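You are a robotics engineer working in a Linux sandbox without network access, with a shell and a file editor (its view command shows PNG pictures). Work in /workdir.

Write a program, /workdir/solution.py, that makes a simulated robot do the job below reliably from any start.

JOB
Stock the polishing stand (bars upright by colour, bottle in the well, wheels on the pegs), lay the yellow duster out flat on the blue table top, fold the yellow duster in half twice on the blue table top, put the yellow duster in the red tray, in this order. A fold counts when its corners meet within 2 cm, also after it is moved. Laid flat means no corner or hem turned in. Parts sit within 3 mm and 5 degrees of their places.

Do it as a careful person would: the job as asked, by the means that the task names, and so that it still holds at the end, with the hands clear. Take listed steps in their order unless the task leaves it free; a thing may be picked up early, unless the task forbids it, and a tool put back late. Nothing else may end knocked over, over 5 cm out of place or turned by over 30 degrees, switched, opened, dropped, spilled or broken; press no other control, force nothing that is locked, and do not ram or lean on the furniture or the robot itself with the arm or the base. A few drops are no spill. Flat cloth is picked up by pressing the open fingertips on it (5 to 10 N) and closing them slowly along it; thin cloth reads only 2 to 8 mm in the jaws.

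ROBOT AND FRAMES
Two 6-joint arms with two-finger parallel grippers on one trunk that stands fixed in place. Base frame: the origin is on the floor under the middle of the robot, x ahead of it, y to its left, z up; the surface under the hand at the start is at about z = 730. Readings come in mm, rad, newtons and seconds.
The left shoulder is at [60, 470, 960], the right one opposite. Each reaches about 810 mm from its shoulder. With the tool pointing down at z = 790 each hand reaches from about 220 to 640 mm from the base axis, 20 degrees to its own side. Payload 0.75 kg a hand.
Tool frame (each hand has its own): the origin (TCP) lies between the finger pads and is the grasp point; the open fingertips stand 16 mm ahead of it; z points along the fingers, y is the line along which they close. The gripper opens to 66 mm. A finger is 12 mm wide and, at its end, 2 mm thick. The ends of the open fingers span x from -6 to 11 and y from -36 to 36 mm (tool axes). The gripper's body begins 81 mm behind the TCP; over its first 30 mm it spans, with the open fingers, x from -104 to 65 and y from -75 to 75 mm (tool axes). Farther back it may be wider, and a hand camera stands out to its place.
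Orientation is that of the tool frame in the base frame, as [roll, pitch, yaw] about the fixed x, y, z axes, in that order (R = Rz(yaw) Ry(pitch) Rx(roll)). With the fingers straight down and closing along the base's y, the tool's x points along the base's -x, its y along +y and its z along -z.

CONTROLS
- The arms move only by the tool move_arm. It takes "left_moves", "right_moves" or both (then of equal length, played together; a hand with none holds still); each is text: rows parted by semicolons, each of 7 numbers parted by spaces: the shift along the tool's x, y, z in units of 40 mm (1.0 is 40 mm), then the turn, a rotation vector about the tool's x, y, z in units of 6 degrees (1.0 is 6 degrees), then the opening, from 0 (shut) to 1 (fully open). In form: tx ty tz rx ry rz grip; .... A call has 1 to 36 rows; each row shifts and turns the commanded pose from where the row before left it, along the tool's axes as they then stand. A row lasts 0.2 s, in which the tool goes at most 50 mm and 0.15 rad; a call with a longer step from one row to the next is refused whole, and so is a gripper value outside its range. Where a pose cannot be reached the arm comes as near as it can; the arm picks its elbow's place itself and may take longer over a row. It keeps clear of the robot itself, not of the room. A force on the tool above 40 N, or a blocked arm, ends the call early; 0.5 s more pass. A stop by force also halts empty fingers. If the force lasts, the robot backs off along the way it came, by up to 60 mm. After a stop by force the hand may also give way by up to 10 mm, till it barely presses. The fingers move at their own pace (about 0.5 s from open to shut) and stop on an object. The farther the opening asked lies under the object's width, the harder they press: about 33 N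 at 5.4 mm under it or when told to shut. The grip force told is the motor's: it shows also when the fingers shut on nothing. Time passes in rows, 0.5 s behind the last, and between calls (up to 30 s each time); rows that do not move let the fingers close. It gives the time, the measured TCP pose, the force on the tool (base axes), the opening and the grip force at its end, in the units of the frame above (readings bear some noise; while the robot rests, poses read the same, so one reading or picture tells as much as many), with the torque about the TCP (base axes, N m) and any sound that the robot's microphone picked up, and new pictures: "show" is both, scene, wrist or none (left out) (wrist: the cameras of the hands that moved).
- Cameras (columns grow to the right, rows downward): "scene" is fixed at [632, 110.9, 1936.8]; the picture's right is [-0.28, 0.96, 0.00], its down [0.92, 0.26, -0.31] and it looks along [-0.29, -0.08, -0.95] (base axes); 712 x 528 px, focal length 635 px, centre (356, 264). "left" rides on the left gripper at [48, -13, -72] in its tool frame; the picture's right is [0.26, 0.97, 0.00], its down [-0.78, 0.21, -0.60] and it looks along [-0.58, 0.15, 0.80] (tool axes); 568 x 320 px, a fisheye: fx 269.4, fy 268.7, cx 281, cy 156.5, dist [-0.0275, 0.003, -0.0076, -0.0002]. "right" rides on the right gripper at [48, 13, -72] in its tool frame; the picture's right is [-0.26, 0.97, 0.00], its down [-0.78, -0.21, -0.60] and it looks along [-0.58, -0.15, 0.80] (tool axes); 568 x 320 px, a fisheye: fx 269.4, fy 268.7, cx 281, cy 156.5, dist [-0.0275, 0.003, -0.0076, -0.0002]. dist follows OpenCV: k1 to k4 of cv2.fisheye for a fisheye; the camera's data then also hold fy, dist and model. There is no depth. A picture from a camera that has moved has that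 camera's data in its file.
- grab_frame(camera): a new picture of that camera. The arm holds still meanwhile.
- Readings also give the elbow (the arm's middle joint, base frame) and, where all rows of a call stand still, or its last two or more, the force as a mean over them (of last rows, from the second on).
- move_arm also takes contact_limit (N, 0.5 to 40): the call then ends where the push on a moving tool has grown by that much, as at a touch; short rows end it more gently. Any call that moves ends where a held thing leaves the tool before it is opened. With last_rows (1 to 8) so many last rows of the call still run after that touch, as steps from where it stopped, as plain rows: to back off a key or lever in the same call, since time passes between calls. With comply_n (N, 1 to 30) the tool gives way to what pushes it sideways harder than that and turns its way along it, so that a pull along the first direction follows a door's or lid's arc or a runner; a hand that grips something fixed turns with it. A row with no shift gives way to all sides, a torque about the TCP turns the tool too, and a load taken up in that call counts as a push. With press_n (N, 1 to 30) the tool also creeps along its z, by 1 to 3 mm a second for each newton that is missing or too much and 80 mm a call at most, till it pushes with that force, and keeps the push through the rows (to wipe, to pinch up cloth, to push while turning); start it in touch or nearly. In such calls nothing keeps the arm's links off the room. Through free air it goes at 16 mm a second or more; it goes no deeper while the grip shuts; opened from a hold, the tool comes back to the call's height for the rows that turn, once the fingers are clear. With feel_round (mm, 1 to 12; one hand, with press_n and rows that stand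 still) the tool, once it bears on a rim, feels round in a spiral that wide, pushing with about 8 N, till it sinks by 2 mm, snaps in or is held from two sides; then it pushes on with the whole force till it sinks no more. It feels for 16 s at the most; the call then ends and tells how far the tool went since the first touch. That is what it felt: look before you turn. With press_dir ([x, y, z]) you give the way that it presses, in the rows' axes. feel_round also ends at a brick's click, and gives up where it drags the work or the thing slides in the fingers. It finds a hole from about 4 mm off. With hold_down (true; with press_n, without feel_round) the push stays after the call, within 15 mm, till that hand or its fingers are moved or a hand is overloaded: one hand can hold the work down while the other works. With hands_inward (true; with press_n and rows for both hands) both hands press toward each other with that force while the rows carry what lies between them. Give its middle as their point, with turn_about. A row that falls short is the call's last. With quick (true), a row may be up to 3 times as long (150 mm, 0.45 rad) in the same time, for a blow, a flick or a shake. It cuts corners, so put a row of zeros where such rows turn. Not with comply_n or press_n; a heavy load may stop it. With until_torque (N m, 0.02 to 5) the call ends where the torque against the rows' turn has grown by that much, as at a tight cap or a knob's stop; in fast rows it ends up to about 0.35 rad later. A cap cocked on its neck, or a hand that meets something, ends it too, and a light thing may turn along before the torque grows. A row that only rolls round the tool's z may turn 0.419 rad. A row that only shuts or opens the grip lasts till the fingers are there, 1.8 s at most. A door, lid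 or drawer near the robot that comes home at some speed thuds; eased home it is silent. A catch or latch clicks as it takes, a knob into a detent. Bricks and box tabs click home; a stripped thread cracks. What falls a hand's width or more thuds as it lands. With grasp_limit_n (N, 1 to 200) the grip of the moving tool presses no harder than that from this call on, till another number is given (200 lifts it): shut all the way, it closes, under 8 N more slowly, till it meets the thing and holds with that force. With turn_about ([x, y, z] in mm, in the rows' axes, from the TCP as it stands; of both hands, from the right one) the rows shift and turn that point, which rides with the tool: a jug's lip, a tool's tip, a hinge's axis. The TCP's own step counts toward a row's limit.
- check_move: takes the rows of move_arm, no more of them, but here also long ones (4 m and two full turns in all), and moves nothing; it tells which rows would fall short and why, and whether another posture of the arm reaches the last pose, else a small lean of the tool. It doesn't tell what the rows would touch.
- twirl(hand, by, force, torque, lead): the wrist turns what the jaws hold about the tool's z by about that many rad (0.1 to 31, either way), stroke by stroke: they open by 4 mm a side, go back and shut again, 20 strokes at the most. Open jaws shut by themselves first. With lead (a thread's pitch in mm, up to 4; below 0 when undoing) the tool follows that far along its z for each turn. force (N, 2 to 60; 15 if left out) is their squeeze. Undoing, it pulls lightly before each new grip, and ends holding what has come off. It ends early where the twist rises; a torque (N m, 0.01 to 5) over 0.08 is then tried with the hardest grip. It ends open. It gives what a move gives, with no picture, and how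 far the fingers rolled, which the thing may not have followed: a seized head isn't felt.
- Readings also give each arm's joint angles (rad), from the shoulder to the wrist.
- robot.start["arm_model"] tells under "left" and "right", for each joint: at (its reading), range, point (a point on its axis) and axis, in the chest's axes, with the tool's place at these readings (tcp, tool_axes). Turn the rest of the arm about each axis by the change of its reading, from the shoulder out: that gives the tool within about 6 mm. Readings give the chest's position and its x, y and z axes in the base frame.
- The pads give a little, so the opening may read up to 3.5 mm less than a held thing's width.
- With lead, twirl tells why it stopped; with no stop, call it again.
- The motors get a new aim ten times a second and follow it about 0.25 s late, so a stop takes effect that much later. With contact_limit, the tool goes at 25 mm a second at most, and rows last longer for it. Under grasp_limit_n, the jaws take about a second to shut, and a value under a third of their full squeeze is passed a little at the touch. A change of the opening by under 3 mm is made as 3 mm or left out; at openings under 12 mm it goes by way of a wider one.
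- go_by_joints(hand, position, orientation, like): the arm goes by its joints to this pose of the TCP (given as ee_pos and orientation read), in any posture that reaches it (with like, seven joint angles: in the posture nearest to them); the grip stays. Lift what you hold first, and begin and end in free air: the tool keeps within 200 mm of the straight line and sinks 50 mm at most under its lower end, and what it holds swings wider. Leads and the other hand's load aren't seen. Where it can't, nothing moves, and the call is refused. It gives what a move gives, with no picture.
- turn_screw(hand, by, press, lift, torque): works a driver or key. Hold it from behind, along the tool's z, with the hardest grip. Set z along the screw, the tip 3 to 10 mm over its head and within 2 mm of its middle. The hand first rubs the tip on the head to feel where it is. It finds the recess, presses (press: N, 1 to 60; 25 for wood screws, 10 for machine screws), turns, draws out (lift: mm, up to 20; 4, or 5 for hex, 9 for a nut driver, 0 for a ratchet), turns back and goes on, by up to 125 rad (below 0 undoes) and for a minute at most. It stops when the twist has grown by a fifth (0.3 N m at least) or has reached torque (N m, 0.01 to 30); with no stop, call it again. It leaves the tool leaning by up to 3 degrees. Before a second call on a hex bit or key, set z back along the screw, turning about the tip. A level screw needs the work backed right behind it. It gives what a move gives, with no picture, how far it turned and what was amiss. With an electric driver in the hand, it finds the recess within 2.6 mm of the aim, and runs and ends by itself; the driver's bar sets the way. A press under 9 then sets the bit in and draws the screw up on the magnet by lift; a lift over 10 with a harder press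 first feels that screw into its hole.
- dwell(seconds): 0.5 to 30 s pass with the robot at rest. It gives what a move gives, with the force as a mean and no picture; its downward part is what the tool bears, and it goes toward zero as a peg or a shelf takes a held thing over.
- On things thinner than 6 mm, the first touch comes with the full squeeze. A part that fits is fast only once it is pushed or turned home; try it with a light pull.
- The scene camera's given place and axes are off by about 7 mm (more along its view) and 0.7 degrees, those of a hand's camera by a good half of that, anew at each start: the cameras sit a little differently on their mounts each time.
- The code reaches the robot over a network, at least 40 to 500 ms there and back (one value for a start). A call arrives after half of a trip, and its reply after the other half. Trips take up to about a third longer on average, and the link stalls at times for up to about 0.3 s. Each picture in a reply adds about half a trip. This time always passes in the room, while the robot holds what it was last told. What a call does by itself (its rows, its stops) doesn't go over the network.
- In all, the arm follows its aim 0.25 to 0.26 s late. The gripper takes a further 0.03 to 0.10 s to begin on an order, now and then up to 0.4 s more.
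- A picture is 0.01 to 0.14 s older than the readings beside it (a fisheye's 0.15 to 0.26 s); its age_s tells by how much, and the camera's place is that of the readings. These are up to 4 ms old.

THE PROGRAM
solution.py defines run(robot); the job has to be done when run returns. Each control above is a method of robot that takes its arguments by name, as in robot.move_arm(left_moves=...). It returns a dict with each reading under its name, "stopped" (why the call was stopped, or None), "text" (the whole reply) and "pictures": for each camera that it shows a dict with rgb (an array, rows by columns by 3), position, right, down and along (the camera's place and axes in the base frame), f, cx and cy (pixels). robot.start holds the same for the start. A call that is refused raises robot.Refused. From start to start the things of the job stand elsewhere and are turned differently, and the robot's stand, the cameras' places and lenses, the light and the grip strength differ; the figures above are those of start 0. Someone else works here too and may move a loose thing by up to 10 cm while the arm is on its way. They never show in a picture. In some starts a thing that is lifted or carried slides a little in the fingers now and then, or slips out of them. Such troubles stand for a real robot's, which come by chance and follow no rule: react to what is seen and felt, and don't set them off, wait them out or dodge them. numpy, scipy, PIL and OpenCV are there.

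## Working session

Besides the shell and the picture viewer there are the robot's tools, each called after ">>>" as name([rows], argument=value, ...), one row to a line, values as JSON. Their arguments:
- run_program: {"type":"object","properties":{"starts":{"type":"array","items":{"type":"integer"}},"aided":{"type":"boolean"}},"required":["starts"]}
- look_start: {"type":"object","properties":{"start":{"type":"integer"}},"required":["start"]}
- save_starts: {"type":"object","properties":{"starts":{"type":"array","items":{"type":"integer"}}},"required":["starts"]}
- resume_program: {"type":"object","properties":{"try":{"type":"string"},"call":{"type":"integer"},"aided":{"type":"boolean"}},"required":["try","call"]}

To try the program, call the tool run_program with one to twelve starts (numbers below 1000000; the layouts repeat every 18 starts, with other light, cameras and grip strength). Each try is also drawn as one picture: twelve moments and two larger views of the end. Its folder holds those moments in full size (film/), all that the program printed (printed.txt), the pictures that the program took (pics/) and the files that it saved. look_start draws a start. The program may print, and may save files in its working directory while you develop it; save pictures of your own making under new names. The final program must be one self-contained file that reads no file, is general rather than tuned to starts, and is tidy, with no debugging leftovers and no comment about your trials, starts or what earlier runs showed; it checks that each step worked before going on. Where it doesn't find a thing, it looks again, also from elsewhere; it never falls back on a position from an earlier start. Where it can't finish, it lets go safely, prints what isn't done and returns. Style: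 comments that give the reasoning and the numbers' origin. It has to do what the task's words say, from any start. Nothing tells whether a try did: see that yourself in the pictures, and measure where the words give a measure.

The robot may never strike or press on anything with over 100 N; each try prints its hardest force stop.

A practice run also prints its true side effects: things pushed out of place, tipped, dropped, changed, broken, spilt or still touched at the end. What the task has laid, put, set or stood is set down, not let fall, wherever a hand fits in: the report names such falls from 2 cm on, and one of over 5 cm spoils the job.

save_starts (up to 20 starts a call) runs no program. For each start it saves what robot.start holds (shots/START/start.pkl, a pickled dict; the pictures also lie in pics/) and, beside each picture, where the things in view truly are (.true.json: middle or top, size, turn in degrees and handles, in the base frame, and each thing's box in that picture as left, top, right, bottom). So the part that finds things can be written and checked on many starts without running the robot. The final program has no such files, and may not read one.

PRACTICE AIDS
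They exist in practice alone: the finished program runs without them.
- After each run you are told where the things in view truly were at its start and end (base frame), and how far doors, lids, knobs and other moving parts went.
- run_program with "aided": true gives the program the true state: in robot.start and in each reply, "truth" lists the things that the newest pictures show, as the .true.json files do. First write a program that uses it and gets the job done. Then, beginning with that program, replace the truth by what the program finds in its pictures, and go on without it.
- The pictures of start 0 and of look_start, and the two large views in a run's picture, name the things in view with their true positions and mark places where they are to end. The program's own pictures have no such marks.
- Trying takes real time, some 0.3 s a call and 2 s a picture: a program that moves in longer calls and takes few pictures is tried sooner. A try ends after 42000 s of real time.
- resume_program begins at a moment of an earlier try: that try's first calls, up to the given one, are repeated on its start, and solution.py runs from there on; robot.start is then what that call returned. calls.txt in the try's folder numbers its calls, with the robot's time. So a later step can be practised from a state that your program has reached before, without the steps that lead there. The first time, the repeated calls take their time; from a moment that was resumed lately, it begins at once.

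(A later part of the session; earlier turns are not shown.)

View /workdir/v/a.png

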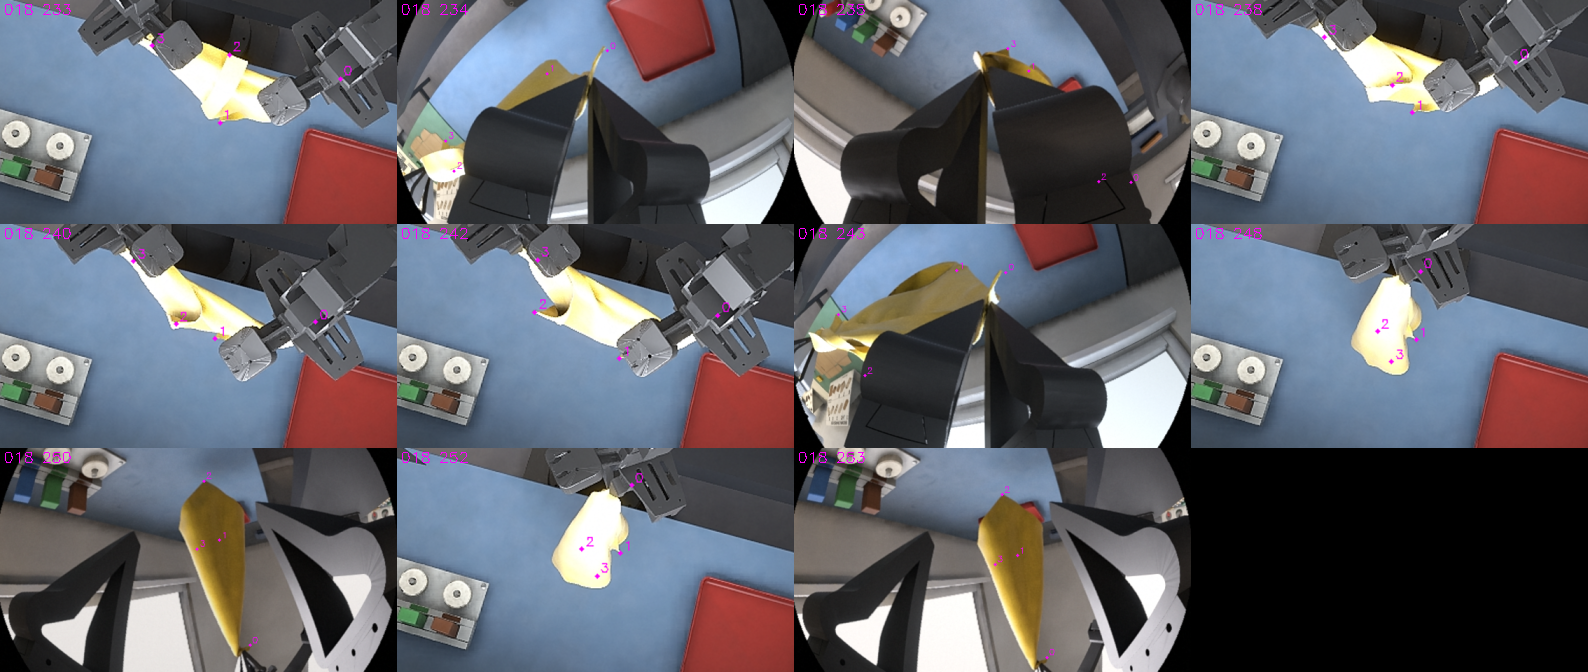

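```bash
cd /workdir
python3 - <<'EOF'
import re
p='/workdir/src/45_room.py'; s=open(p).read()
s=s.replace("""                   (self.tray, (TRAY_HALF, TRAY_HALF), 0, TRAY_RIM),
""","")
s=s.replace("""        columns += [(stand * Pose((*peg, 0)), (0, 0), 5, PEG_TOP) for peg in PEGS]
""","""        columns += [(stand * Pose((*peg, 0)), (0, 0), 5, PEG_TOP) for peg in PEGS]
        columns += [(self.tray * Pose(R=rot_z(k * np.pi / 2)) * Pose((TRAY_HALF - 3, 0, 0)), (3, TRAY_HALF), 0, TRAY_RIM)
                    for k in range(4)]
""")
open(p,'w').write(s)
p='/workdir/src/50_stock.py'; s=open(p).read()
s=s.replace("if gap > 55 and not self.on_stand(spot, 45):","if gap > 55 and not self.on_stand(spot, 45) and norm(spot - self.tray.p) > TRAY_HALF:")
open(p,'w').write(s)
EOF
cat > src/70_duster.py <<'EOF'
# ---------------------------------------------------------------- spreading the duster

GRAB = 27.0                             # corners are pinched this far in from their points


class Spreader(Pincher):

    @property
    def bed(self):
        """The middle of the duster's place: between stand and tray, as near as platform and table allow."""
        near = max(PLATFORM_X + 78, self.table.p[0] - TABLE_HALF[0] + 25)
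        stand = self.stand(box_points(*STAND_BOX))[:, 1].max()
        tray = self.tray(TRAY)[:, 1].min()
        # The right arm is the one that runs out of reach when the table stands far to the left.
        return np.array([near + SIDE / 2, np.clip(60.0, stand + SIDE / 2 + 25, (stand + tray) / 2)])

    def duster(self, height=2.0):
        for _ in range(3):
            view = self.look()
            cloth = cloth_in(view, height)
            if cloth:
                self.find_tray(view)
                return cloth
        raise Failed("the duster was not found")

    def both(self, middle, across, apart, *stations):
        """Way points for both hands, `apart` along `across`; a station is (ahead of `middle`, height)."""
        ahead = np.array([across[1], -across[0]])
        return {arm: [at(middle + side * apart / 2 * across + step * ahead, height) for step, height in stations]
                for arm, side in ((self.left, 1), (self.right, -1))}

    def hoist(self, middle, across, step, height):
        """Lift what both hands hold till it hangs taut. Returns how far apart they are, 0 if one lost it."""
        apart = norm(tips(self.left) - tips(self.right))
        ways = self.both(middle, across, apart, (step, height))
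        self.carry({arm: [(2 * tips(arm) + way[0]) / 3 + height / 4 * UP, way[0]] for arm, way in ways.items()})
        apart = self.tauten() if holding(self.left) and holding(self.right) else 0.0
        return apart if holding(self.left) and holding(self.right) else 0.0

    def trail(self):
        """Let the duster hang from the left hand and lay it down trailing. What hung lowest, one of its
        own corners, then lies flat at the far end. Returns that end."""
        x, y = self.bed
        start = np.array([x - 60, min(y - 150, -10.0)])
        self.carry({self.left: [tips(self.left) + 130 * UP, at(start, SIDE * np.sqrt(2) + 10)]})
        if not holding(self.left):
            return None
        self.hold_still({self.left: 0}, 3)
        cloth_truth(self, "hung!")
        self.carry({self.left: [at(start + (50, 365), 70)]})
        cloth = self.duster()
        return max(cloth.corners(), key=lambda corner: norm(corner.point - tips(self.left)[:2]), default=None)

    def take_any(self, cloth):
        """Get the duster into the left hand, by what looks most like one of its own corners."""
        ends = sorted(cloth.corners(), key=lambda corner: abs(corner.angle - np.pi / 2) / (10 * DEG) + corner.bow / 2)
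        spots = [end.inside(GRAB) for end in ends] + [cloth.middle]
        for arm, spot in itertools.product(self.arms, spots):
            pose = self.pinch_pose(arm, spot)
            if pose:
                if self.pinch(arm, pose) and arm is self.right:
                    self.carry({arm: [tips(arm) + 250 * UP, at(self.bed, 250), at(self.bed - (60, 60), 20)]})
                return holding(self.left)
        raise Failed("the duster lies out of reach")

    def take_diagonal(self):
        """Get one of the duster's own corners into the right hand, across from what the left one holds."""
        for _ in range(3):
            end = self.trail()
            cloth_truth(self, "trailed")
            if not end or not holding(self.left):
                return False
            length = norm(end.point - tips(self.left)[:2])
            note("END", end.point, end.angle / DEG, end.bow, length)
            pose = self.pinch_pose(self.right, end.inside(GRAB))
            if pose and length > 0.95 * SIDE:
                return self.pinch(self.right, pose)
            self.carry({self.left: [at(tips(self.left), 20)]})
            self.let_go(self.left)
            pose = self.pinch_pose(self.left, end.inside(GRAB))
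            if not pose or not self.pinch(self.left, pose):
                return False
        return False

    def take_neighbour(self):
        """Lay the duster down from its diagonal, and move the left hand to a corner next to the right one's.

        It hangs like a tent. Laid down forward, the front flap goes under and the back one lies flat.
        """
        across, middle = rot_z(-35 * DEG)[:2, 1], self.bed + (35, -5)
        apart = self.hoist(middle, across, -130, 235)
        cloth_truth(self, "tent")
        if not apart:
            return False
        self.carry(self.both(middle, across, apart - 15, (-130, 235), (-125, 135), (0, 25)))
        self.let_go(self.left)
        self.park(self.left)
        held = tips(self.right)[:2]

        def doubt(corner):
            to_hand = held - corner.point
            return (abs(norm(to_hand) - (SIDE - GRAB / 1.4)) / 25 + abs(corner.angle - np.pi / 2) / (20 * DEG)
                    + np.arccos(min(1.0, max(leg @ unit(to_hand) for leg in corner.legs))) / (20 * DEG))

        corners = sorted(self.duster().corners(), key=doubt)
        cloth_truth(self, "triangle")
        for corner in corners:
            note("APEX", corner.point, corner.angle / DEG, corner.bow, doubt(corner))
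            pose = self.pinch_pose(self.left, corner.inside(GRAB))
            if pose and doubt(corner) < 3.5 and holding(self.right):
                return self.pinch(self.left, pose)
        return False

    def take_hem(self, cloth):
        """Pinch both ends of a hem that lies stretched out. None if no such hem is in reach."""
        hems = []
        for a, b in itertools.permutations([corner for corner in cloth.corners() if corner.square], 2):
            way = unit(a.point - b.point)
            straight = min(max(leg @ way for leg in b.legs), max(-leg @ way for leg in a.legs)) > np.cos(15 * DEG)
            if straight and abs(norm(a.point - b.point) - SIDE) < 25 and way[1] > 0.3:
                poses = self.pinch_pose(self.left, a.inside(GRAB)), self.pinch_pose(self.right, b.inside(GRAB))
                if all(poses):
                    hems.append((way[1] - a.bow / 10 - b.bow / 10, poses))
        if not hems:
            return None
        return all(self.pinch(arm, pose) for arm, pose in zip(self.arms, max(hems, key=lambda hem: hem[0])[1]))

    def lay_out(self):
        """Let the duster hang from two corners and lay it on its place, from the near edge to the far one.

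        The lower hem is first swept along the table, so that it trails and can't turn under.
        """
        across, edge = np.array([0.0, 1.0]), SIDE / 2
        apart = self.hoist(self.bed, across, -edge - 35, SIDE + 20)
        cloth_truth(self, "sheet")
        if apart:
            self.carry(self.both(self.bed, across, apart - 10, (-edge - 40, SIDE - 5), (-edge + 25, SIDE - 50),
                                 (edge - 60, 35), (edge - 28, 9)), speed=18)
            cloth_truth(self, "laid")

    def release(self):
        """Put down whatever the hands hold, and take them out of the picture."""
        high = [arm for arm in self.arms if holding(arm) and tips(arm)[2] > TABLE_Z + 32]
        if high:
            self.carry({arm: [at(self.bed + (0, 100 * np.sign(arm.shoulder[1])), 20)] for arm in high})
        shut = [arm for arm in self.arms if arm.width < 16]
        if shut:
            self.let_go(*shut)
        self.park()

    def spread(self):
        """Lay the duster out flat. Returns its corners."""
        hem_tries = 0
        for _ in range(14):
            cloth = self.duster()
            corners = cloth.rectangle()
            cloth_truth(self, "SPREAD?")
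            note("RECT", np.round(corners).tolist(), sides_of(corners), cloth.shortfall(corners), cloth.area ** .5)
            checkpoint(self)
            if np.abs(sides_of(corners) - SIDE).max() < 10 and cloth.shortfall(corners) < 8:
                return corners
            taken = self.take_hem(cloth) if hem_tries < 2 else None
            hem_tries = 0 if taken is None else hem_tries + 1
            if taken is None:
                taken = self.take_any(cloth) and self.take_diagonal() and self.take_neighbour()
            if taken:
                self.lay_out()
            self.release()
        raise Failed("the duster is not laid out flat")
EOF
cat > dev/main_d4.py <<'EOF'
def run(robot):
    path = resumed(robot)
    w = restore(Spreader, robot, path) if path else Spreader(Spy(robot))
    try:
        if not path:
            w.calibrate(); w.stock(); note('STOCKED'); checkpoint(w)
        note('bed', w.bed)
        w.spread(); note('FLAT')
    except Exception:
        note(traceback.format_exc())
EOF
sed -i 's/for _ in range(14):/for _ in range(5):/' src/70_duster.py; python3 build.py dev/main_d4.py; nproc
```

```text
2
```

>>> run_program(starts=[2,4,6,9,12,17], aided=true)

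```text
start 2: the program ran to its end; ended at 753 s after 330 calls; force stops 0; side effects: none; picture: runs/019_start2/film.png
truly, at the start (base frame, mm): compound bar middle [365.0, -97.0, 766.0], turned -58.0 degrees; compound bar middle [350.0, -277.0, 766.0], turned -146.0 degrees; compound bar middle [358.0, 100.0, 766.0], turned -93.0 degrees; felt wheel middle [356.0, 11.0, 739.0], turned 157.0 degrees; felt wheel middle [262.0, -129.0, 739.0], turned -120.0 degrees; felt wheel middle [262.0, -318.0, 739.0], turned -33.0 degrees; polish bottle middle [355.0, -344.0, 770.0], turned -60.0 degrees; yellow duster middle [482.0, 165.0, 745.0], its own corners [[507.0, 137.0, 731.0], [481.0, 27.0, 754.0], [413.0, 162.0, 759.0], [507.0, 285.0, 731.0]], 32% lying open; blue table top top [442.0, 130.0, 730.0], turned 90.0 degrees; red tray top [400.0, 425.0, 734.0], turned 90.0 degrees; red tray middle [400.0, 425.0, 742.0], turned -90.0 degrees
truly, at the end (base frame, mm): compound bar middle [512.0, -92.0, 774.0], turned -92.0 degrees; compound bar middle [513.0, -151.0, 774.0], turned -90.0 degrees; compound bar middle [513.0, -212.0, 774.0], turned -90.0 degrees; felt wheel middle [450.0, -181.0, 747.0], turned 121.0 degrees; felt wheel middle [450.0, -97.0, 747.0], turned 36.0 degrees; felt wheel middle [451.0, -264.0, 747.0], turned 121.0 degrees; polish bottle middle [511.0, -280.0, 778.0], turned -22.0 degrees; yellow duster middle [405.0, 95.0, 735.0], its own corners [[525.0, 238.0, 747.0], [349.0, 164.0, 731.0], [303.0, -95.0, 737.0], [335.0, 160.0, 732.0]], 48% lying open; blue table top top [442.0, 130.0, 730.0], turned 90.0 degrees; red tray top [400.0, 425.0, 734.0], turned 90.0 degrees; brown spares box left lid wing middle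 [282.0, -635.0, 731.0], turned to 0.0 degrees (shut 90.0, open 0.0); brown spares box lid middle [378.0, -638.0, 731.0], turned to 0.0 degrees (shut 90.0, open 0.0); brown spares box left back ear middle [272.0, -745.0, 731.0], turned to 0.0 degrees (shut 90.0, open 0.0); brown spares box lid flap middle [378.0, -537.0, 731.0], turned to 0.0 degrees (shut 90.0, open 0.0); brown spares box back wall middle [378.0, -745.0, 731.0], turned to -0.0 degrees (shut 90.0, open 0.0); white tray middle [142.0, 732.0, 740.0], turned 0.0 degrees
truly, parts that move: brown spares box left lid wing turns from 90 (shut) to 0 (open) degrees: 0 at the start, 0 to 0 on the way, 0 at the end; brown spares box lid turns from 90 (shut) to 0 (open) degrees: 0 at the start, 0 to 0 on the way, 0 at the end; brown spares box left back ear turns from 90 (shut) to 0 (open) degrees: 0 at the start, 0 to 0 on the way, 0 at the end; brown spares box lid flap turns from 90 (shut) to 0 (open) degrees: 0 at the start, 0 to 0 on the way, 0 at the end; brown spares box back wall turns from 90 (shut) to 0 (open) degrees: -0 at the start, -0 to -0 on the way, -0 at the end; brown spares box right lid wing turns from 90 (shut) to 0 (open) degrees: 0 at the start, 0 to 0 on the way, 0 at the end; brown spares box front wall turns from 90 (shut) to 0 (open) degrees: -0 at the start, -0 to -0 on the way, -0 at the end; brown spares box left side turns from 90 (shut) to 0 (open) degrees: 0 at the start, 0 to 0 on the way, 0 at the end

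start 4: the program ran to its end; ended at 789 s after 344 calls; force stops 1, the hardest at 40 N; side effects: none; picture: runs/019_start4/film.png
truly, at the start (base frame, mm): compound bar middle [313.0, -194.0, 766.0], turned -53.0 degrees; compound bar middle [411.0, -243.0, 766.0], turned 65.0 degrees; compound bar middle [345.0, 22.0, 766.0], turned -35.0 degrees; felt wheel middle [321.0, -43.0, 739.0], turned -92.0 degrees; felt wheel middle [394.0, -142.0, 739.0], turned 127.0 degrees; felt wheel middle [308.0, -267.0, 739.0], turned -152.0 degrees; polish bottle middle [435.0, -299.0, 770.0], turned -135.0 degrees; yellow duster middle [404.0, 155.0, 745.0], its own corners [[432.0, 129.0, 731.0], [417.0, 13.0, 736.0], [339.0, 176.0, 763.0], [452.0, 263.0, 731.0]], 30% lying open; blue table top top [493.0, 130.0, 730.0], turned 90.0 degrees; red tray top [450.0, 425.0, 734.0], turned 90.0 degrees; red tray middle [450.0, 425.0, 742.0], turned -90.0 degrees
truly, at the end (base frame, mm): compound bar middle [562.0, -92.0, 774.0], turned 90.0 degrees; compound bar middle [562.0, -152.0, 774.0], turned -89.0 degrees; compound bar middle [563.0, -211.0, 774.0], turned -89.0 degrees; felt wheel middle [501.0, -180.0, 747.0], turned -134.0 degrees; felt wheel middle [500.0, -264.0, 747.0], turned 91.0 degrees; felt wheel middle [500.0, -96.0, 747.0], turned -168.0 degrees; polish bottle middle [561.0, -280.0, 778.0], turned -92.0 degrees; yellow duster middle [411.0, 109.0, 738.0], its own corners [[356.0, -63.0, 731.0], [400.0, 97.0, 731.0], [566.0, 222.0, 746.0], [322.0, 160.0, 743.0]], 38% lying open; blue table top top [493.0, 130.0, 730.0], turned 90.0 degrees; red tray top [450.0, 424.0, 734.0], turned 90.0 degrees; brown spares box left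 lid wing middle [332.0, -635.0, 731.0], turned to 0.0 degrees (shut 90.0, open 0.0); white tray middle [192.0, 732.0, 740.0], turned 0.0 degrees; brown spares box left back ear middle [322.0, -745.0, 731.0], turned to 0.0 degrees (shut 90.0, open 0.0); brown spares box lid middle [428.0, -638.0, 731.0], turned to 0.0 degrees (shut 90.0, open 0.0); brown spares box lid flap middle [428.0, -537.0, 731.0], turned to 0.0 degrees (shut 90.0, open 0.0); brown spares box back wall middle [428.0, -745.0, 731.0], turned to -0.0 degrees (shut 90.0, open 0.0)
truly, parts that move: brown spares box left lid wing turns from 90 (shut) to 0 (open) degrees: 0 at the start, 0 to 0 on the way, 0 at the end; brown spares box left back ear turns from 90 (shut) to 0 (open) degrees: 0 at the start, 0 to 0 on the way, 0 at the end; brown spares box lid turns from 90 (shut) to 0 (open) degrees: 0 at the start, 0 to 0 on the way, 0 at the end; brown spares box back wall turns from 90 (shut) to 0 (open) degrees: -0 at the start, -0 to -0 on the way, -0 at the end; brown spares box lid flap turns from 90 (shut) to 0 (open) degrees: 0 at the start, 0 to 0 on the way, 0 at the end; brown spares box right lid wing turns from 90 (shut) to 0 (open) degrees: 0 at the start, 0 to 0 on the way, 0 at the end; brown spares box left side turns from 90 (shut) to 0 (open) degrees: 0 at the start, 0 to 0 on the way, 0 at the end

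start 6: the program ran to its end; ended at 687 s after 328 calls; force stops 0; side effects: none; picture: runs/019_start6/film.png
truly, at the start (base frame, mm): compound bar middle [270.0, -117.0, 766.0], turned 112.0 degrees; compound bar middle [383.0, -219.0, 766.0], turned -3.0 degrees; compound bar middle [321.0, 54.0, 766.0], turned -34.0 degrees; felt wheel middle [253.0, 27.0, 739.0], turned -88.0 degrees; felt wheel middle [255.0, -198.0, 739.0], turned 69.0 degrees; felt wheel middle [274.0, -278.0, 739.0], turned 18.0 degrees; polish bottle middle [344.0, -304.0, 770.0], turned 123.0 degrees; yellow duster middle [466.0, 169.0, 747.0], its own corners [[489.0, 138.0, 731.0], [419.0, 59.0, 762.0], [417.0, 203.0, 785.0], [535.0, 276.0, 731.0]], 24% lying open; blue table top top [442.0, 130.0, 730.0], turned 90.0 degrees; red tray top [400.0, 425.0, 734.0], turned 90.0 degrees; red tray middle [400.0, 425.0, 742.0], turned -90.0 degrees
truly, at the end (base frame, mm): compound bar middle [512.0, -92.0, 774.0], turned 88.0 degrees; compound bar middle [512.0, -152.0, 774.0], turned 90.0 degrees; compound bar middle [511.0, -213.0, 774.0], turned 90.0 degrees; felt wheel middle [450.0, -96.0, 747.0], turned -81.0 degrees; felt wheel middle [450.0, -264.0, 747.0], turned 76.0 degrees; felt wheel middle [450.0, -180.0, 747.0], turned -59.0 degrees; polish bottle middle [511.0, -280.0, 778.0], turned 139.0 degrees; yellow duster middle [382.0, 116.0, 734.0], its own corners [[227.0, 254.0, 735.0], [486.0, 237.0, 765.0], [493.0, -20.0, 751.0], [299.0, 8.0, 732.0]], 80% lying open; blue table top top [442.0, 130.0, 730.0], turned 90.0 degrees; red tray top [396.0, 407.0, 734.0], turned 90.0 degrees; brown spares box left lid wing middle [282.0, -635.0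, 731.0], turned to 0.0 degrees (shut 90.0, open 0.0); brown spares box lid middle [378.0, -638.0, 731.0], turned to 0.0 degrees (shut 90.0, open 0.0); brown spares box left back ear middle [272.0, -745.0, 731.0], turned to 0.0 degrees (shut 90.0, open 0.0); brown spares box lid flap middle [378.0, -537.0, 731.0], turned to 0.0 degrees (shut 90.0, open 0.0); brown spares box back wall middle [378.0, -745.0, 731.0], turned to -0.0 degrees (shut 90.0, open 0.0); white tray middle [142.0, 732.0, 740.0], turned 0.0 degrees
truly, parts that move: brown spares box left lid wing turns from 90 (shut) to 0 (open) degrees: 0 at the start, 0 to 0 on the way, 0 at the end; brown spares box lid turns from 90 (shut) to 0 (open) degrees: 0 at the start, 0 to 0 on the way, 0 at the end; brown spares box left back ear turns from 90 (shut) to 0 (open) degrees: 0 at the start, 0 to 0 on the way, 0 at the end; brown spares box lid flap turns from 90 (shut) to 0 (open) degrees: 0 at the start, 0 to 0 on the way, 0 at the end; brown spares box back wall turns from 90 (shut) to 0 (open) degrees: -0 at the start, -0 to -0 on the way, -0 at the end; brown spares box right lid wing turns from 90 (shut) to 0 (open) degrees: 0 at the start, 0 to 0 on the way, 0 at the end

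start 9: the program ran to its end; ended at 952 s after 425 calls; force stops 0; side effects: none; picture: runs/019_start9/film.png
truly, at the start (base frame, mm): compound bar middle [372.0, -272.0, 766.0], turned 15.0 degrees; compound bar middle [363.0, -360.0, 766.0], turned -35.0 degrees; compound bar middle [322.0, -59.0, 766.0], turned -48.0 degrees; felt wheel middle [277.0, -144.0, 739.0], turned 109.0 degrees; felt wheel middle [259.0, -286.0, 739.0], turned 177.0 degrees; felt wheel middle [280.0, -378.0, 739.0], turned -36.0 degrees; polish bottle middle [404.0, -430.0, 770.0], turned -168.0 degrees; yellow duster middle [470.0, 35.0, 748.0], its own corners [[487.0, 1.0, 731.0], [444.0, -106.0, 731.0], [395.0, 50.0, 757.0], [547.0, 127.0, 731.0]], 32% lying open; blue table top top [442.0, 30.0, 730.0], turned 90.0 degrees; red tray top [400.0, 325.0, 734.0], turned 90.0 degrees; red tray middle [400.0, 325.0, 742.0], turned -90.0 degrees
truly, at the end (base frame, mm): compound bar middle [512.0, -193.0, 774.0], turned 91.0 degrees; compound bar middle [513.0, -252.0, 774.0], turned 90.0 degrees; compound bar middle [513.0, -312.0, 774.0], turned -90.0 degrees; felt wheel middle [451.0, -280.0, 747.0], turned 35.0 degrees; felt wheel middle [451.0, -196.0, 747.0], turned 166.0 degrees; felt wheel middle [450.0, -364.0, 747.0], turned -38.0 degrees; polish bottle middle [510.0, -379.0, 778.0], turned -108.0 degrees; yellow duster middle [407.0, 39.0, 738.0], its own corners [[320.0, -148.0, 731.0], [348.0, 114.0, 746.0], [538.0, 148.0, 738.0], [379.0, -15.0, 757.0]], 43% lying open; blue table top top [442.0, 30.0, 730.0], turned 90.0 degrees; red tray top [400.0, 326.0, 734.0], turned 90.0 degrees; brown spares box lid flap middle [378.0, -637.0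, 731.0], turned to 0.0 degrees (shut 90.0, open 0.0); brown spares box left lid wing middle [282.0, -735.0, 731.0], turned to 0.0 degrees (shut 90.0, open 0.0); brown spares box lid middle [378.0, -738.0, 731.0], turned to 0.0 degrees (shut 90.0, open 0.0); white tray middle [142.0, 632.0, 740.0], turned 0.0 degrees; clothes brush middle [152.0, 820.0, 778.0], turned 14.0 degrees; brown spares box right lid wing middle [474.0, -735.0, 731.0], turned to 0.0 degrees (shut 90.0, open 0.0)
truly, parts that move: brown spares box left lid wing turns from 90 (shut) to 0 (open) degrees: 0 at the start, 0 to 0 on the way, 0 at the end; brown spares box lid flap turns from 90 (shut) to 0 (open) degrees: 0 at the start, 0 to 0 on the way, 0 at the end; brown spares box lid turns from 90 (shut) to 0 (open) degrees: 0 at the start, 0 to 0 on the way, 0 at the end; brown spares box right lid wing turns from 90 (shut) to 0 (open) degrees: 0 at the start, 0 to 0 on the way, 0 at the end; brown spares box left back ear turns from 90 (shut) to 0 (open) degrees: 0 at the start, 0 to 0 on the way, 0 at the end; brown spares box back wall turns from 90 (shut) to 0 (open) degrees: -0 at the start, -0 to -0 on the way, -0 at the end

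start 12: the program ran to its end; ended at 752 s after 346 calls; force stops 0; side effects: none; picture: runs/019_start12/film.png
truly, at the start (base frame, mm): compound bar middle [317.0, -146.0, 766.0], turned -97.0 degrees; compound bar middle [318.0, -277.0, 766.0], turned -119.0 degrees; compound bar middle [337.0, -82.0, 766.0], turned 106.0 degrees; felt wheel middle [254.0, -140.0, 739.0], turned -4.0 degrees; felt wheel middle [236.0, -265.0, 739.0], turned 100.0 degrees; felt wheel middle [296.0, -342.0, 739.0], turned 86.0 degrees; polish bottle middle [274.0, -411.0, 770.0], turned 124.0 degrees; yellow duster middle [437.0, 41.0, 744.0], its own corners [[463.0, 10.0, 731.0], [443.0, -96.0, 733.0], [366.0, 31.0, 746.0], [494.0, 161.0, 731.0]], 28% lying open; blue table top top [393.0, 30.0, 730.0], turned 90.0 degrees; red tray top [350.0, 325.0, 734.0], turned 90.0 degrees; red tray middle [350.0, 325.0, 742.0], turned -90.0 degrees
truly, at the end (base frame, mm): compound bar middle [462.0, -192.0, 774.0], turned -91.0 degrees; compound bar middle [463.0, -251.0, 774.0], turned -90.0 degrees; compound bar middle [462.0, -313.0, 774.0], turned 90.0 degrees; felt wheel middle [400.0, -279.0, 747.0], turned -4.0 degrees; felt wheel middle [400.0, -196.0, 747.0], turned -111.0 degrees; felt wheel middle [400.0, -365.0, 747.0], turned 70.0 degrees; polish bottle middle [460.0, -379.0, 778.0], turned 162.0 degrees; yellow duster middle [430.0, 54.0, 735.0], its own corners [[528.0, 203.0, 743.0], [382.0, 82.0, 731.0], [331.0, -125.0, 731.0], [383.0, 98.0, 739.0]], 43% lying open; blue table top top [393.0, 30.0, 730.0], turned 90.0 degrees; red tray top [350.0, 325.0, 734.0], turned 90.0 degrees; brown spares box lid flap middle [328.0, -637.0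, 731.0], turned to 0.0 degrees (shut 90.0, open 0.0); brown spares box left lid wing middle [232.0, -735.0, 731.0], turned to 0.0 degrees (shut 90.0, open 0.0); brown spares box lid middle [328.0, -738.0, 731.0], turned to 0.0 degrees (shut 90.0, open 0.0); brown spares box right lid wing middle [424.0, -735.0, 731.0], turned to 0.0 degrees (shut 90.0, open 0.0); white tray middle [92.0, 632.0, 740.0], turned 0.0 degrees; brown spares box back wall middle [328.0, -845.0, 731.0], turned to -0.0 degrees (shut 90.0, open 0.0)
truly, parts that move: brown spares box lid flap turns from 90 (shut) to 0 (open) degrees: 0 at the start, 0 to 0 on the way, 0 at the end; brown spares box left lid wing turns from 90 (shut) to 0 (open) degrees: 0 at the start, 0 to 0 on the way, 0 at the end; brown spares box lid turns from 90 (shut) to 0 (open) degrees: 0 at the start, 0 to 0 on the way, 0 at the end; brown spares box right lid wing turns from 90 (shut) to 0 (open) degrees: 0 at the start, 0 to 0 on the way, 0 at the end; brown spares box back wall turns from 90 (shut) to 0 (open) degrees: -0 at the start, -0 to -0 on the way, -0 at the end; brown spares box right back ear turns from 90 (shut) to 0 (open) degrees: 0 at the start, 0 to 0 on the way, 0 at the end

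start 17: the program ran to its end; ended at 824 s after 363 calls; force stops 0; side effects: none; picture: runs/019_start17/film.png
truly, at the start (base frame, mm): compound bar middle [407.0, -51.0, 766.0], turned -80.0 degrees; compound bar middle [421.0, -119.0, 766.0], turned -76.0 degrees; compound bar middle [377.0, 6.0, 766.0], turned -104.0 degrees; felt wheel middle [392.0, 130.0, 739.0], turned 67.0 degrees; felt wheel middle [311.0, -42.0, 739.0], turned -116.0 degrees; felt wheel middle [343.0, -187.0, 739.0], turned 129.0 degrees; polish bottle middle [435.0, -209.0, 770.0], turned -18.0 degrees; yellow duster middle [508.0, 230.0, 747.0], its own corners [[535.0, 212.0, 731.0], [530.0, 92.0, 731.0], [436.0, 221.0, 767.0], [556.0, 346.0, 731.0]], 30% lying open; blue table top top [493.0, 230.0, 730.0], turned 90.0 degrees; red tray top [450.0, 525.0, 734.0], turned 90.0 degrees; red tray middle [450.0, 525.0, 742.0], turned -90.0 degrees
truly, at the end (base frame, mm): compound bar middle [562.0, 9.0, 774.0], turned -90.0 degrees; compound bar middle [563.0, -52.0, 774.0], turned -90.0 degrees; compound bar middle [563.0, -112.0, 774.0], turned -90.0 degrees; felt wheel middle [500.0, -163.0, 747.0], turned 15.0 degrees; felt wheel middle [500.0, 4.0, 747.0], turned -79.0 degrees; felt wheel middle [500.0, -79.0, 747.0], turned 98.0 degrees; polish bottle middle [561.0, -180.0, 778.0], turned -1.0 degrees; yellow duster middle [474.0, 259.0, 737.0], its own corners [[518.0, 83.0, 737.0], [362.0, 156.0, 731.0], [445.0, 365.0, 740.0], [453.0, 332.0, 742.0]], 51% lying open; blue table top top [493.0, 230.0, 730.0], turned 90.0 degrees; red tray top [450.0, 525.0, 734.0], turned 90.0 degrees; brown spares box left back ear middle [322.0, -645.0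, 731.0], turned to 0.0 degrees (shut 90.0, open 0.0); brown spares box left lid wing middle [332.0, -535.0, 731.0], turned to 0.0 degrees (shut 90.0, open 0.0); brown spares box left side middle [321.0, -757.0, 731.0], turned to 0.0 degrees (shut 90.0, open 0.0); brown spares box back wall middle [428.0, -645.0, 731.0], turned to -0.0 degrees (shut 90.0, open 0.0); brown spares box lid middle [428.0, -538.0, 731.0], turned to 0.0 degrees (shut 90.0, open 0.0); brown spares box middle [428.0, -757.0, 731.0], turned 0.0 degrees
truly, parts that move: brown spares box left back ear turns from 90 (shut) to 0 (open) degrees: 0 at the start, 0 to 0 on the way, 0 at the end; brown spares box left lid wing turns from 90 (shut) to 0 (open) degrees: 0 at the start, 0 to 0 on the way, 0 at the end; brown spares box left side turns from 90 (shut) to 0 (open) degrees: 0 at the start, 0 to 0 on the way, 0 at the end; brown spares box back wall turns from 90 (shut) to 0 (open) degrees: -0 at the start, -0 to -0 on the way, -0 at the end; brown spares box lid turns from 90 (shut) to 0 (open) degrees: 0 at the start, 0 to 0 on the way, 0 at the end; brown spares box lid flap turns from 90 (shut) to 0 (open) degrees: 0 at the start, 0 to 0 on the way, 0 at the end; brown spares box right lid wing turns from 90 (shut) to 0 (open) degrees: 0 at the start, 0 to 0 on the way, 0 at the end; brown spares box front wall turns from 90 (shut) to 0 (open) degrees: -0 at the start, -0 to -0 on the way, -0 at the end
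```

```bash
cd /workdir
cat > dev/lg.py <<'EOF'
"""python3 dev/lg.py run [pattern] : compact cloth log"""
import sys,glob,re
for d in sorted(glob.glob('/workdir/runs/%s*'%sys.argv[1])):
    L=open(d+'/out.txt').read().split('\n'); k=[i for i,l in enumerate(L) if 'STOCKED' in l]
    print('==',d.split('/')[-1])
    for l in L[(k[0] if k else 0):]:
        if len(sys.argv)>2 and not re.search(sys.argv[2],l): continue
        l=re.sub(r'^\[(\d+) \S+ \S+\]',r'\1',l); l=re.sub(r'(\d)\.0(?=[,\]])',r'\1',l).replace(', ',',').replace('CLOTH ','')
        l=re.sub(r'(\d\d\.)\d+',lambda m:m.group(1)[:-1],l); l=re.sub(r' +',' ',l)
        print(l[:int(sys.argv[3]) if len(sys.argv)>3 else 150])
EOF
python3 dev/lg.py 019 'APEX|END|STOP|TIGHT|RECT|sheet|Error|Failed' 90 | sed 's/RECT.*\]\]/RECT/'
```

```text
== 019_start12
201 RECT [107. 260 107. 260] 51 152
211 END [369 -35] 90 1.18 291
221 RECT [135 260 135 260] 53 180
231 END [310 -62] 89 3.22 327
241 CARRY TIGHT left 1.96 0.06
246 APEX [533 53] 119 3.19 2.23
256 sheet [[226,89,81],[248,-93,280],[281,89,167],[240,279,278]] sides [271,217,224,274] t
256 CARRY TIGHT right -5.80 0.25
262 RECT [269 279 269 279] 141 233
272 END [324. -76] 70 6.02 337
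282 CARRY TIGHT left -1.94 0.06
287 APEX [327. 56] 142 5.17 6.19
287 APEX [524 176] 51 7.15 7.17
291 RECT [378 104 378 104] 74 172
301 END [394 -80. ] 46 7.30 336
310 CARRY TIGHT left 5.23 0.06
315 APEX [312 92] 128 1.25 4.09
315 APEX [526 172] 84 7.95 4.64
319 RECT [367 156 367 156] 97 202
324 CARRY TIGHT left 0.11 0.05
329 END [380 -76] 82 1.80 333
338 CARRY TIGHT left 7.11 0.06
343 APEX [333 95] 129 1.51 4.05
343 APEX [557. 165] 112 6.62 5.84
343 APEX [521 201] 55 4.00 6.81
 raise Failed("the duster is not laid out flat")
<run_path>.Failed: the duster is not laid out flat
== 019_start17
204 RECT [117. 242 117. 242] 51 156
214 END [406 64] 91 7.73 292
229 APEX [284 309. ] 90 0.65 0.57
237 sheet [[220,356,302],[284,371,63],[239,118,9],[234,74,283]] sides [248,263,278,283] to
237 CARRY TIGHT right -3.65 0.00
243 RECT [282 289 282 289] 34 281
253 END [353 22] 81 2.69 339
268 APEX [541 358] 16 18 9.07
272 RECT [375 121 375 121] 83 173
278 STOP stopped in row 4 (left hand): the held thing left the tool; the comman
282 RECT [373 119 373 119] 75 174
292 END [323 42] 23 15 328
307 APEX [407 266] 41 4.90 3.66
307 APEX [248 201. ] 127 1.34 7.33
311 RECT [237 154. 237 154. ] 81 157
321 END [308 145] 78 1.87 234
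334 END [328 59] 86 1.32 307
349 APEX [349 295] 95 3.01 1.38
358 sheet [[233,83,298],[256,162,113],[304,384,131],[231,344,220]] sides [202,228,122,272]
358 CARRY TIGHT right -6.04 -0.02
 raise Failed("the duster is not laid out flat")
<run_path>.Failed: the duster is not laid out flat
== 019_start2
179 RECT [262 115 262 115] 44 164
189 END [393 37. ] 83 5.43 291
204 APEX [250. 193] 91 1.30 0.55
212 sheet [[212,247,297],[219,-18,300],[228,6,7],[183,258,58]] sides [265,294,261,241] top
212 CARRY TIGHT right 6.23 0.04
218 RECT [291. 269 291. 269] 32 276
228 END [426 38] 120 7.19 292
242 APEX [280. 148] 106 1.50 4.42
242 APEX [554 180] 40 3.69 5.19
246 RECT [277 137 277 137] 81 177
256 END [395 16] 83 1.58 313
271 APEX [547 128. ] 119 3.23 2.23
281 sheet [[179,126,149],[216,328,290],[226,153,119],[222,-20,294]] sides [249,245,246,210
281 CARRY TIGHT right -4.87 0.12
287 RECT [259 241 259 241] 140 208
297 END [320 -0.8] 96 1.12 334
312 APEX [338 185] 118 1.93 2.81
321 RECT [368 149 368 149] 86 201
 raise Failed("the duster is not laid out flat")
<run_path>.Failed: the duster is not laid out flat
== 019_start4
179 RECT [223 170 223 170] 104 156
189 END [341 -40] 87 1.17 372
203 APEX [324 160] 112 6.96 2.98
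208 STOP stopped in row 4 (left hand): the held thing left the tool; the comman
212 sheet [[233,-4,298],[222,46,46],[240,299,60],[213,235,262]] sides [257,254,214,243] to
218 RECT [289. 249 289. 249] 43 263
228 END [339 39] 108 2.60 290
243 APEX [315 208. ] 83 2.34 0.87
253 sheet [[200,9,145],[277,214,75],[223,290,299],[226,10,256]] sides [230,243,283,114] to
259 RECT [216 284 216 284] 69 231
269 END [448 -10] 68 5.33 335
284 APEX [313 128] 130 0.96 5.15
284 APEX [537. 240] 17 25 7.78
288 RECT [373 140 373 140] 104 178
298 RECT [355 142. 355 142. ] 99 179
308 END [386 128] 57 5.49 197
308 CARRY TIGHT left -2.09 0.47
321 END [385 52. ] 45 6.38 272
336 APEX [327 169] 110 5.89 3.36
343 STOP stopped in row 9 (right hand): the force on the tool passed its limit 
 raise Failed("the duster is not laid out flat")
<run_path>.Failed: the duster is not laid out flat
== 019_start6
181 RECT [213 120 213 120] 37 143
191 END [401 80] 94 1.32 246
191 CARRY TIGHT left -2.18 0.44
204 END [300 45] 75 2.39 292
219 APEX [319 217] 112 0.96 2.31
227 sheet [[202,-14,83],[229,256,74],[197,274,278],[211,-10,257]] sides [271,207,285,174] 
233 RECT [218 292 218 292] 18 249
242 RECT [216 289 216 289] 16 248
255 sheet [[206,-25,300],[209,257,281],[235,266,43],[216,-10,50]] sides [283,240,277,251] 
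255 CARRY TIGHT right 6.11 0.05
261 RECT [254 292 254 292] 21 269
271 END [431. 39] 67 3.32 288
286 APEX [376 233] 126 2.84 4.03
286 APEX [581 203] 56 2.54 5.26
286 APEX [242 -25] 89 1.92 6.89
290 RECT [354. 161 354. 161] 71 220
300 END [373 18] 77 5.82 308
315 APEX [334 192] 104 2.32 1.73
323 sheet [[217,275,31],[200,249,308],[208,-18,293],[227,9,55]] sides [279,268,240,267] to
323 CARRY TIGHT right 6.80 0.05
 raise Failed("the duster is not laid out flat")
<run_path>.Failed: the duster is not laid out flat
== 019_start9
269 RECT [253 126 253 126] 54 162
279 END [363 -37] 93 1.58 292
294 APEX [294 153] 89 4.11 0.78
301 sheet [[174,-85,38],[329,43,1],[175,-43,91],[218,-107,290]] sides [204,198,213,257] to
306 RECT [204 122 204 122] 59 143
316 END [379 38] 61 7.58 218
329 END [338 -84] 89 1.24 342
344 APEX [340 109] 107 4.55 1.67
353 RECT [381 111 381 111] 81 167
363 END [401 -4.8] 133 1.29 259
375 RECT [143 161 143 161] 28 144
385 END [324 37] 103 3.49 228
398 END [375 -60] 82 3.35 317
413 APEX [336 133. ] 127 1.62 3.66
413 APEX [534 174] 56 7.45 6.44
417 RECT [365 154 365 154] 105 188
 raise Failed("the duster is not laid out flat")
<run_path>.Failed: the duster is not laid out flat
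```

```bash
cd /workdir && cat > dev/sv.py <<'EOF'
"""python3 dev/sv.py cols res run:num,num|all|tag=a,b ... : top-view crops (scene), true corners marked; tags come from out.txt"""
import sys,re; sys.path.insert(0,'/workdir/dev')
from off import *
def topview(v,res=1.2,h=2,marks=True):
    tx,ty=v.d['given']['table'][:2]
    xs=np.arange(190,620,res); ys=np.arange(ty-210,ty+250,res)
    P=np.stack([*np.meshgrid(xs,ys,indexing='ij'),np.full((len(xs),len(ys)),730.+h)],-1)
    px=v.project(P).astype(np.float32)
    im=cv2.remap(v.rgb.astype(np.uint8),px[...,0],px[...,1],cv2.INTER_CUBIC)
    if marks:
        for t in v.truth or []:
            if t['name']=='yellow duster':
                for k,c in enumerate(t['own_corners']):
                    q=v.lift(v.project(np.array(c)),h); u=(int((q[1]-ys[0])/res),int((q[0]-xs[0])/res))
                    cv2.circle(im,u,2,(255,0,255),-1); cv2.putText(im,'%d:%d'%(k,c[2]-730),(u[0]+4,u[1]-3),0,.35,(255,0,255),1)
    return im
if __name__=='__main__':
    ims=[];labels=[]
    for a in sys.argv[3:]:
        run,nums=a.split(':')
        for d in sorted(glob.glob('/workdir/runs/%s*'%run)):
            if nums.startswith('tag='):
                ns=[int(l[1:].split()[0]) for l in open(d+'/out.txt') if re.search(r'\] (%s)\S* CLOTH'%nums[4:].replace(',','|'),l)]
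                have=[int(f[-7:-4]) for f in glob.glob(d+'/v*.pkl')]
                fs=[d+'/v%03d.pkl'%max(h for h in have if h<=n) for n in ns]
            else: fs=sorted(glob.glob(d+'/v*.pkl')) if nums=='all' else [d+'/v%03d.pkl'%int(n) for n in nums.split(',')]
            for f in fs:
                v=load(f); labels.append(d.split('start')[-1]+' '+f[-7:-4]); res=float(sys.argv[2])
                ims.append(topview(v,res) if v.name=='scene' else cv2.resize(img(v),None,fx=460/res/568,fy=460/res/568,interpolation=cv2.INTER_AREA))
    show(ims,int(sys.argv[1]),1,labels)
EOF
python3 dev/sv.py 8 2.0 019:tag=trailed
```

```text
(no output)
```

View /workdir/v/a.png

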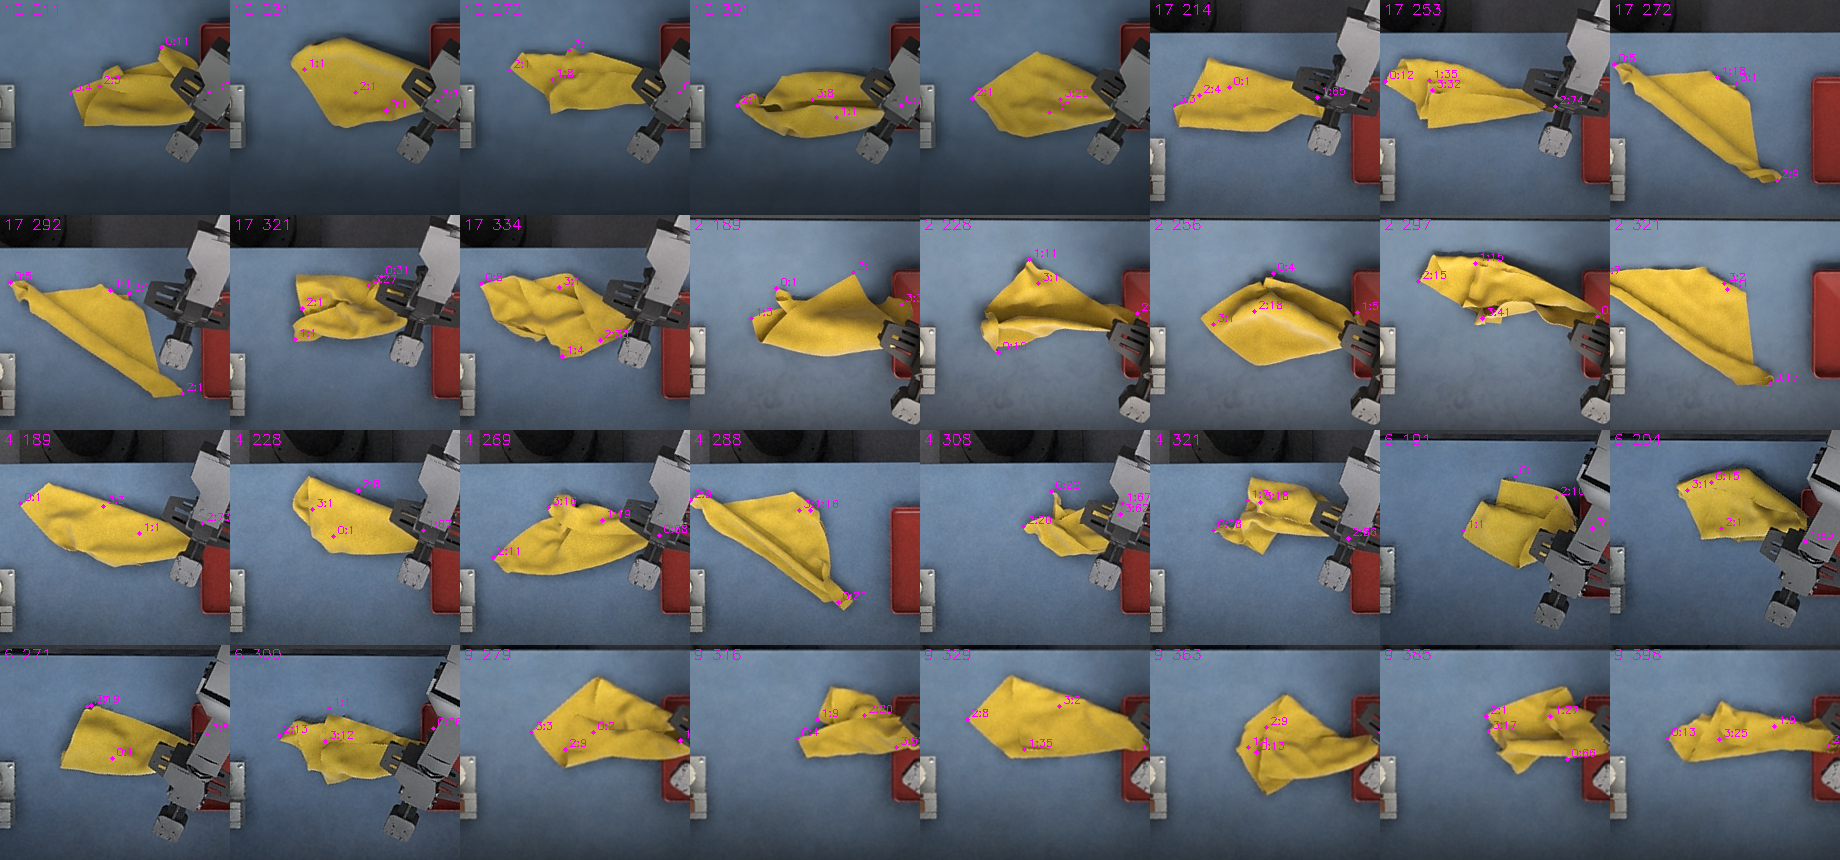

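```bash
cd /workdir && python3 dev/sv.py 8 2.0 019:tag=triangle && cp v/a.png v/b.png && python3 - <<'EOF'
import glob,re,subprocess
args=[]
for d in sorted(glob.glob('/workdir/runs/019*')):
    L=open(d+'/out.txt').read().split('\n'); ns=[]; flag=False
    for l in L:
        if '] laid CLOTH' in l: flag=True; ns.append(l[1:].split()[0])
        if 'SPREAD?' in l and flag: ns.append(l[1:].split()[0]); flag=False
    if ns: args.append(d.split('/')[-1]+':'+','.join(ns))
print(args)
import os
os.system("cd /workdir && sed -i \"s#glob.glob('/workdir/runs/%s\\*'%run)#glob.glob('/workdir/runs/%s'%run) or glob.glob('/workdir/runs/%s*'%run)#\" dev/sv.py; python3 dev/sv.py 8 2.0 "+' '.join(args))
EOF
```

```text
['019_start12:258,262', '019_start17:239,243,360', '019_start2:214,218,283,287', '019_start4:214,218,255,259', '019_start6:229,233,257,261,325']
```

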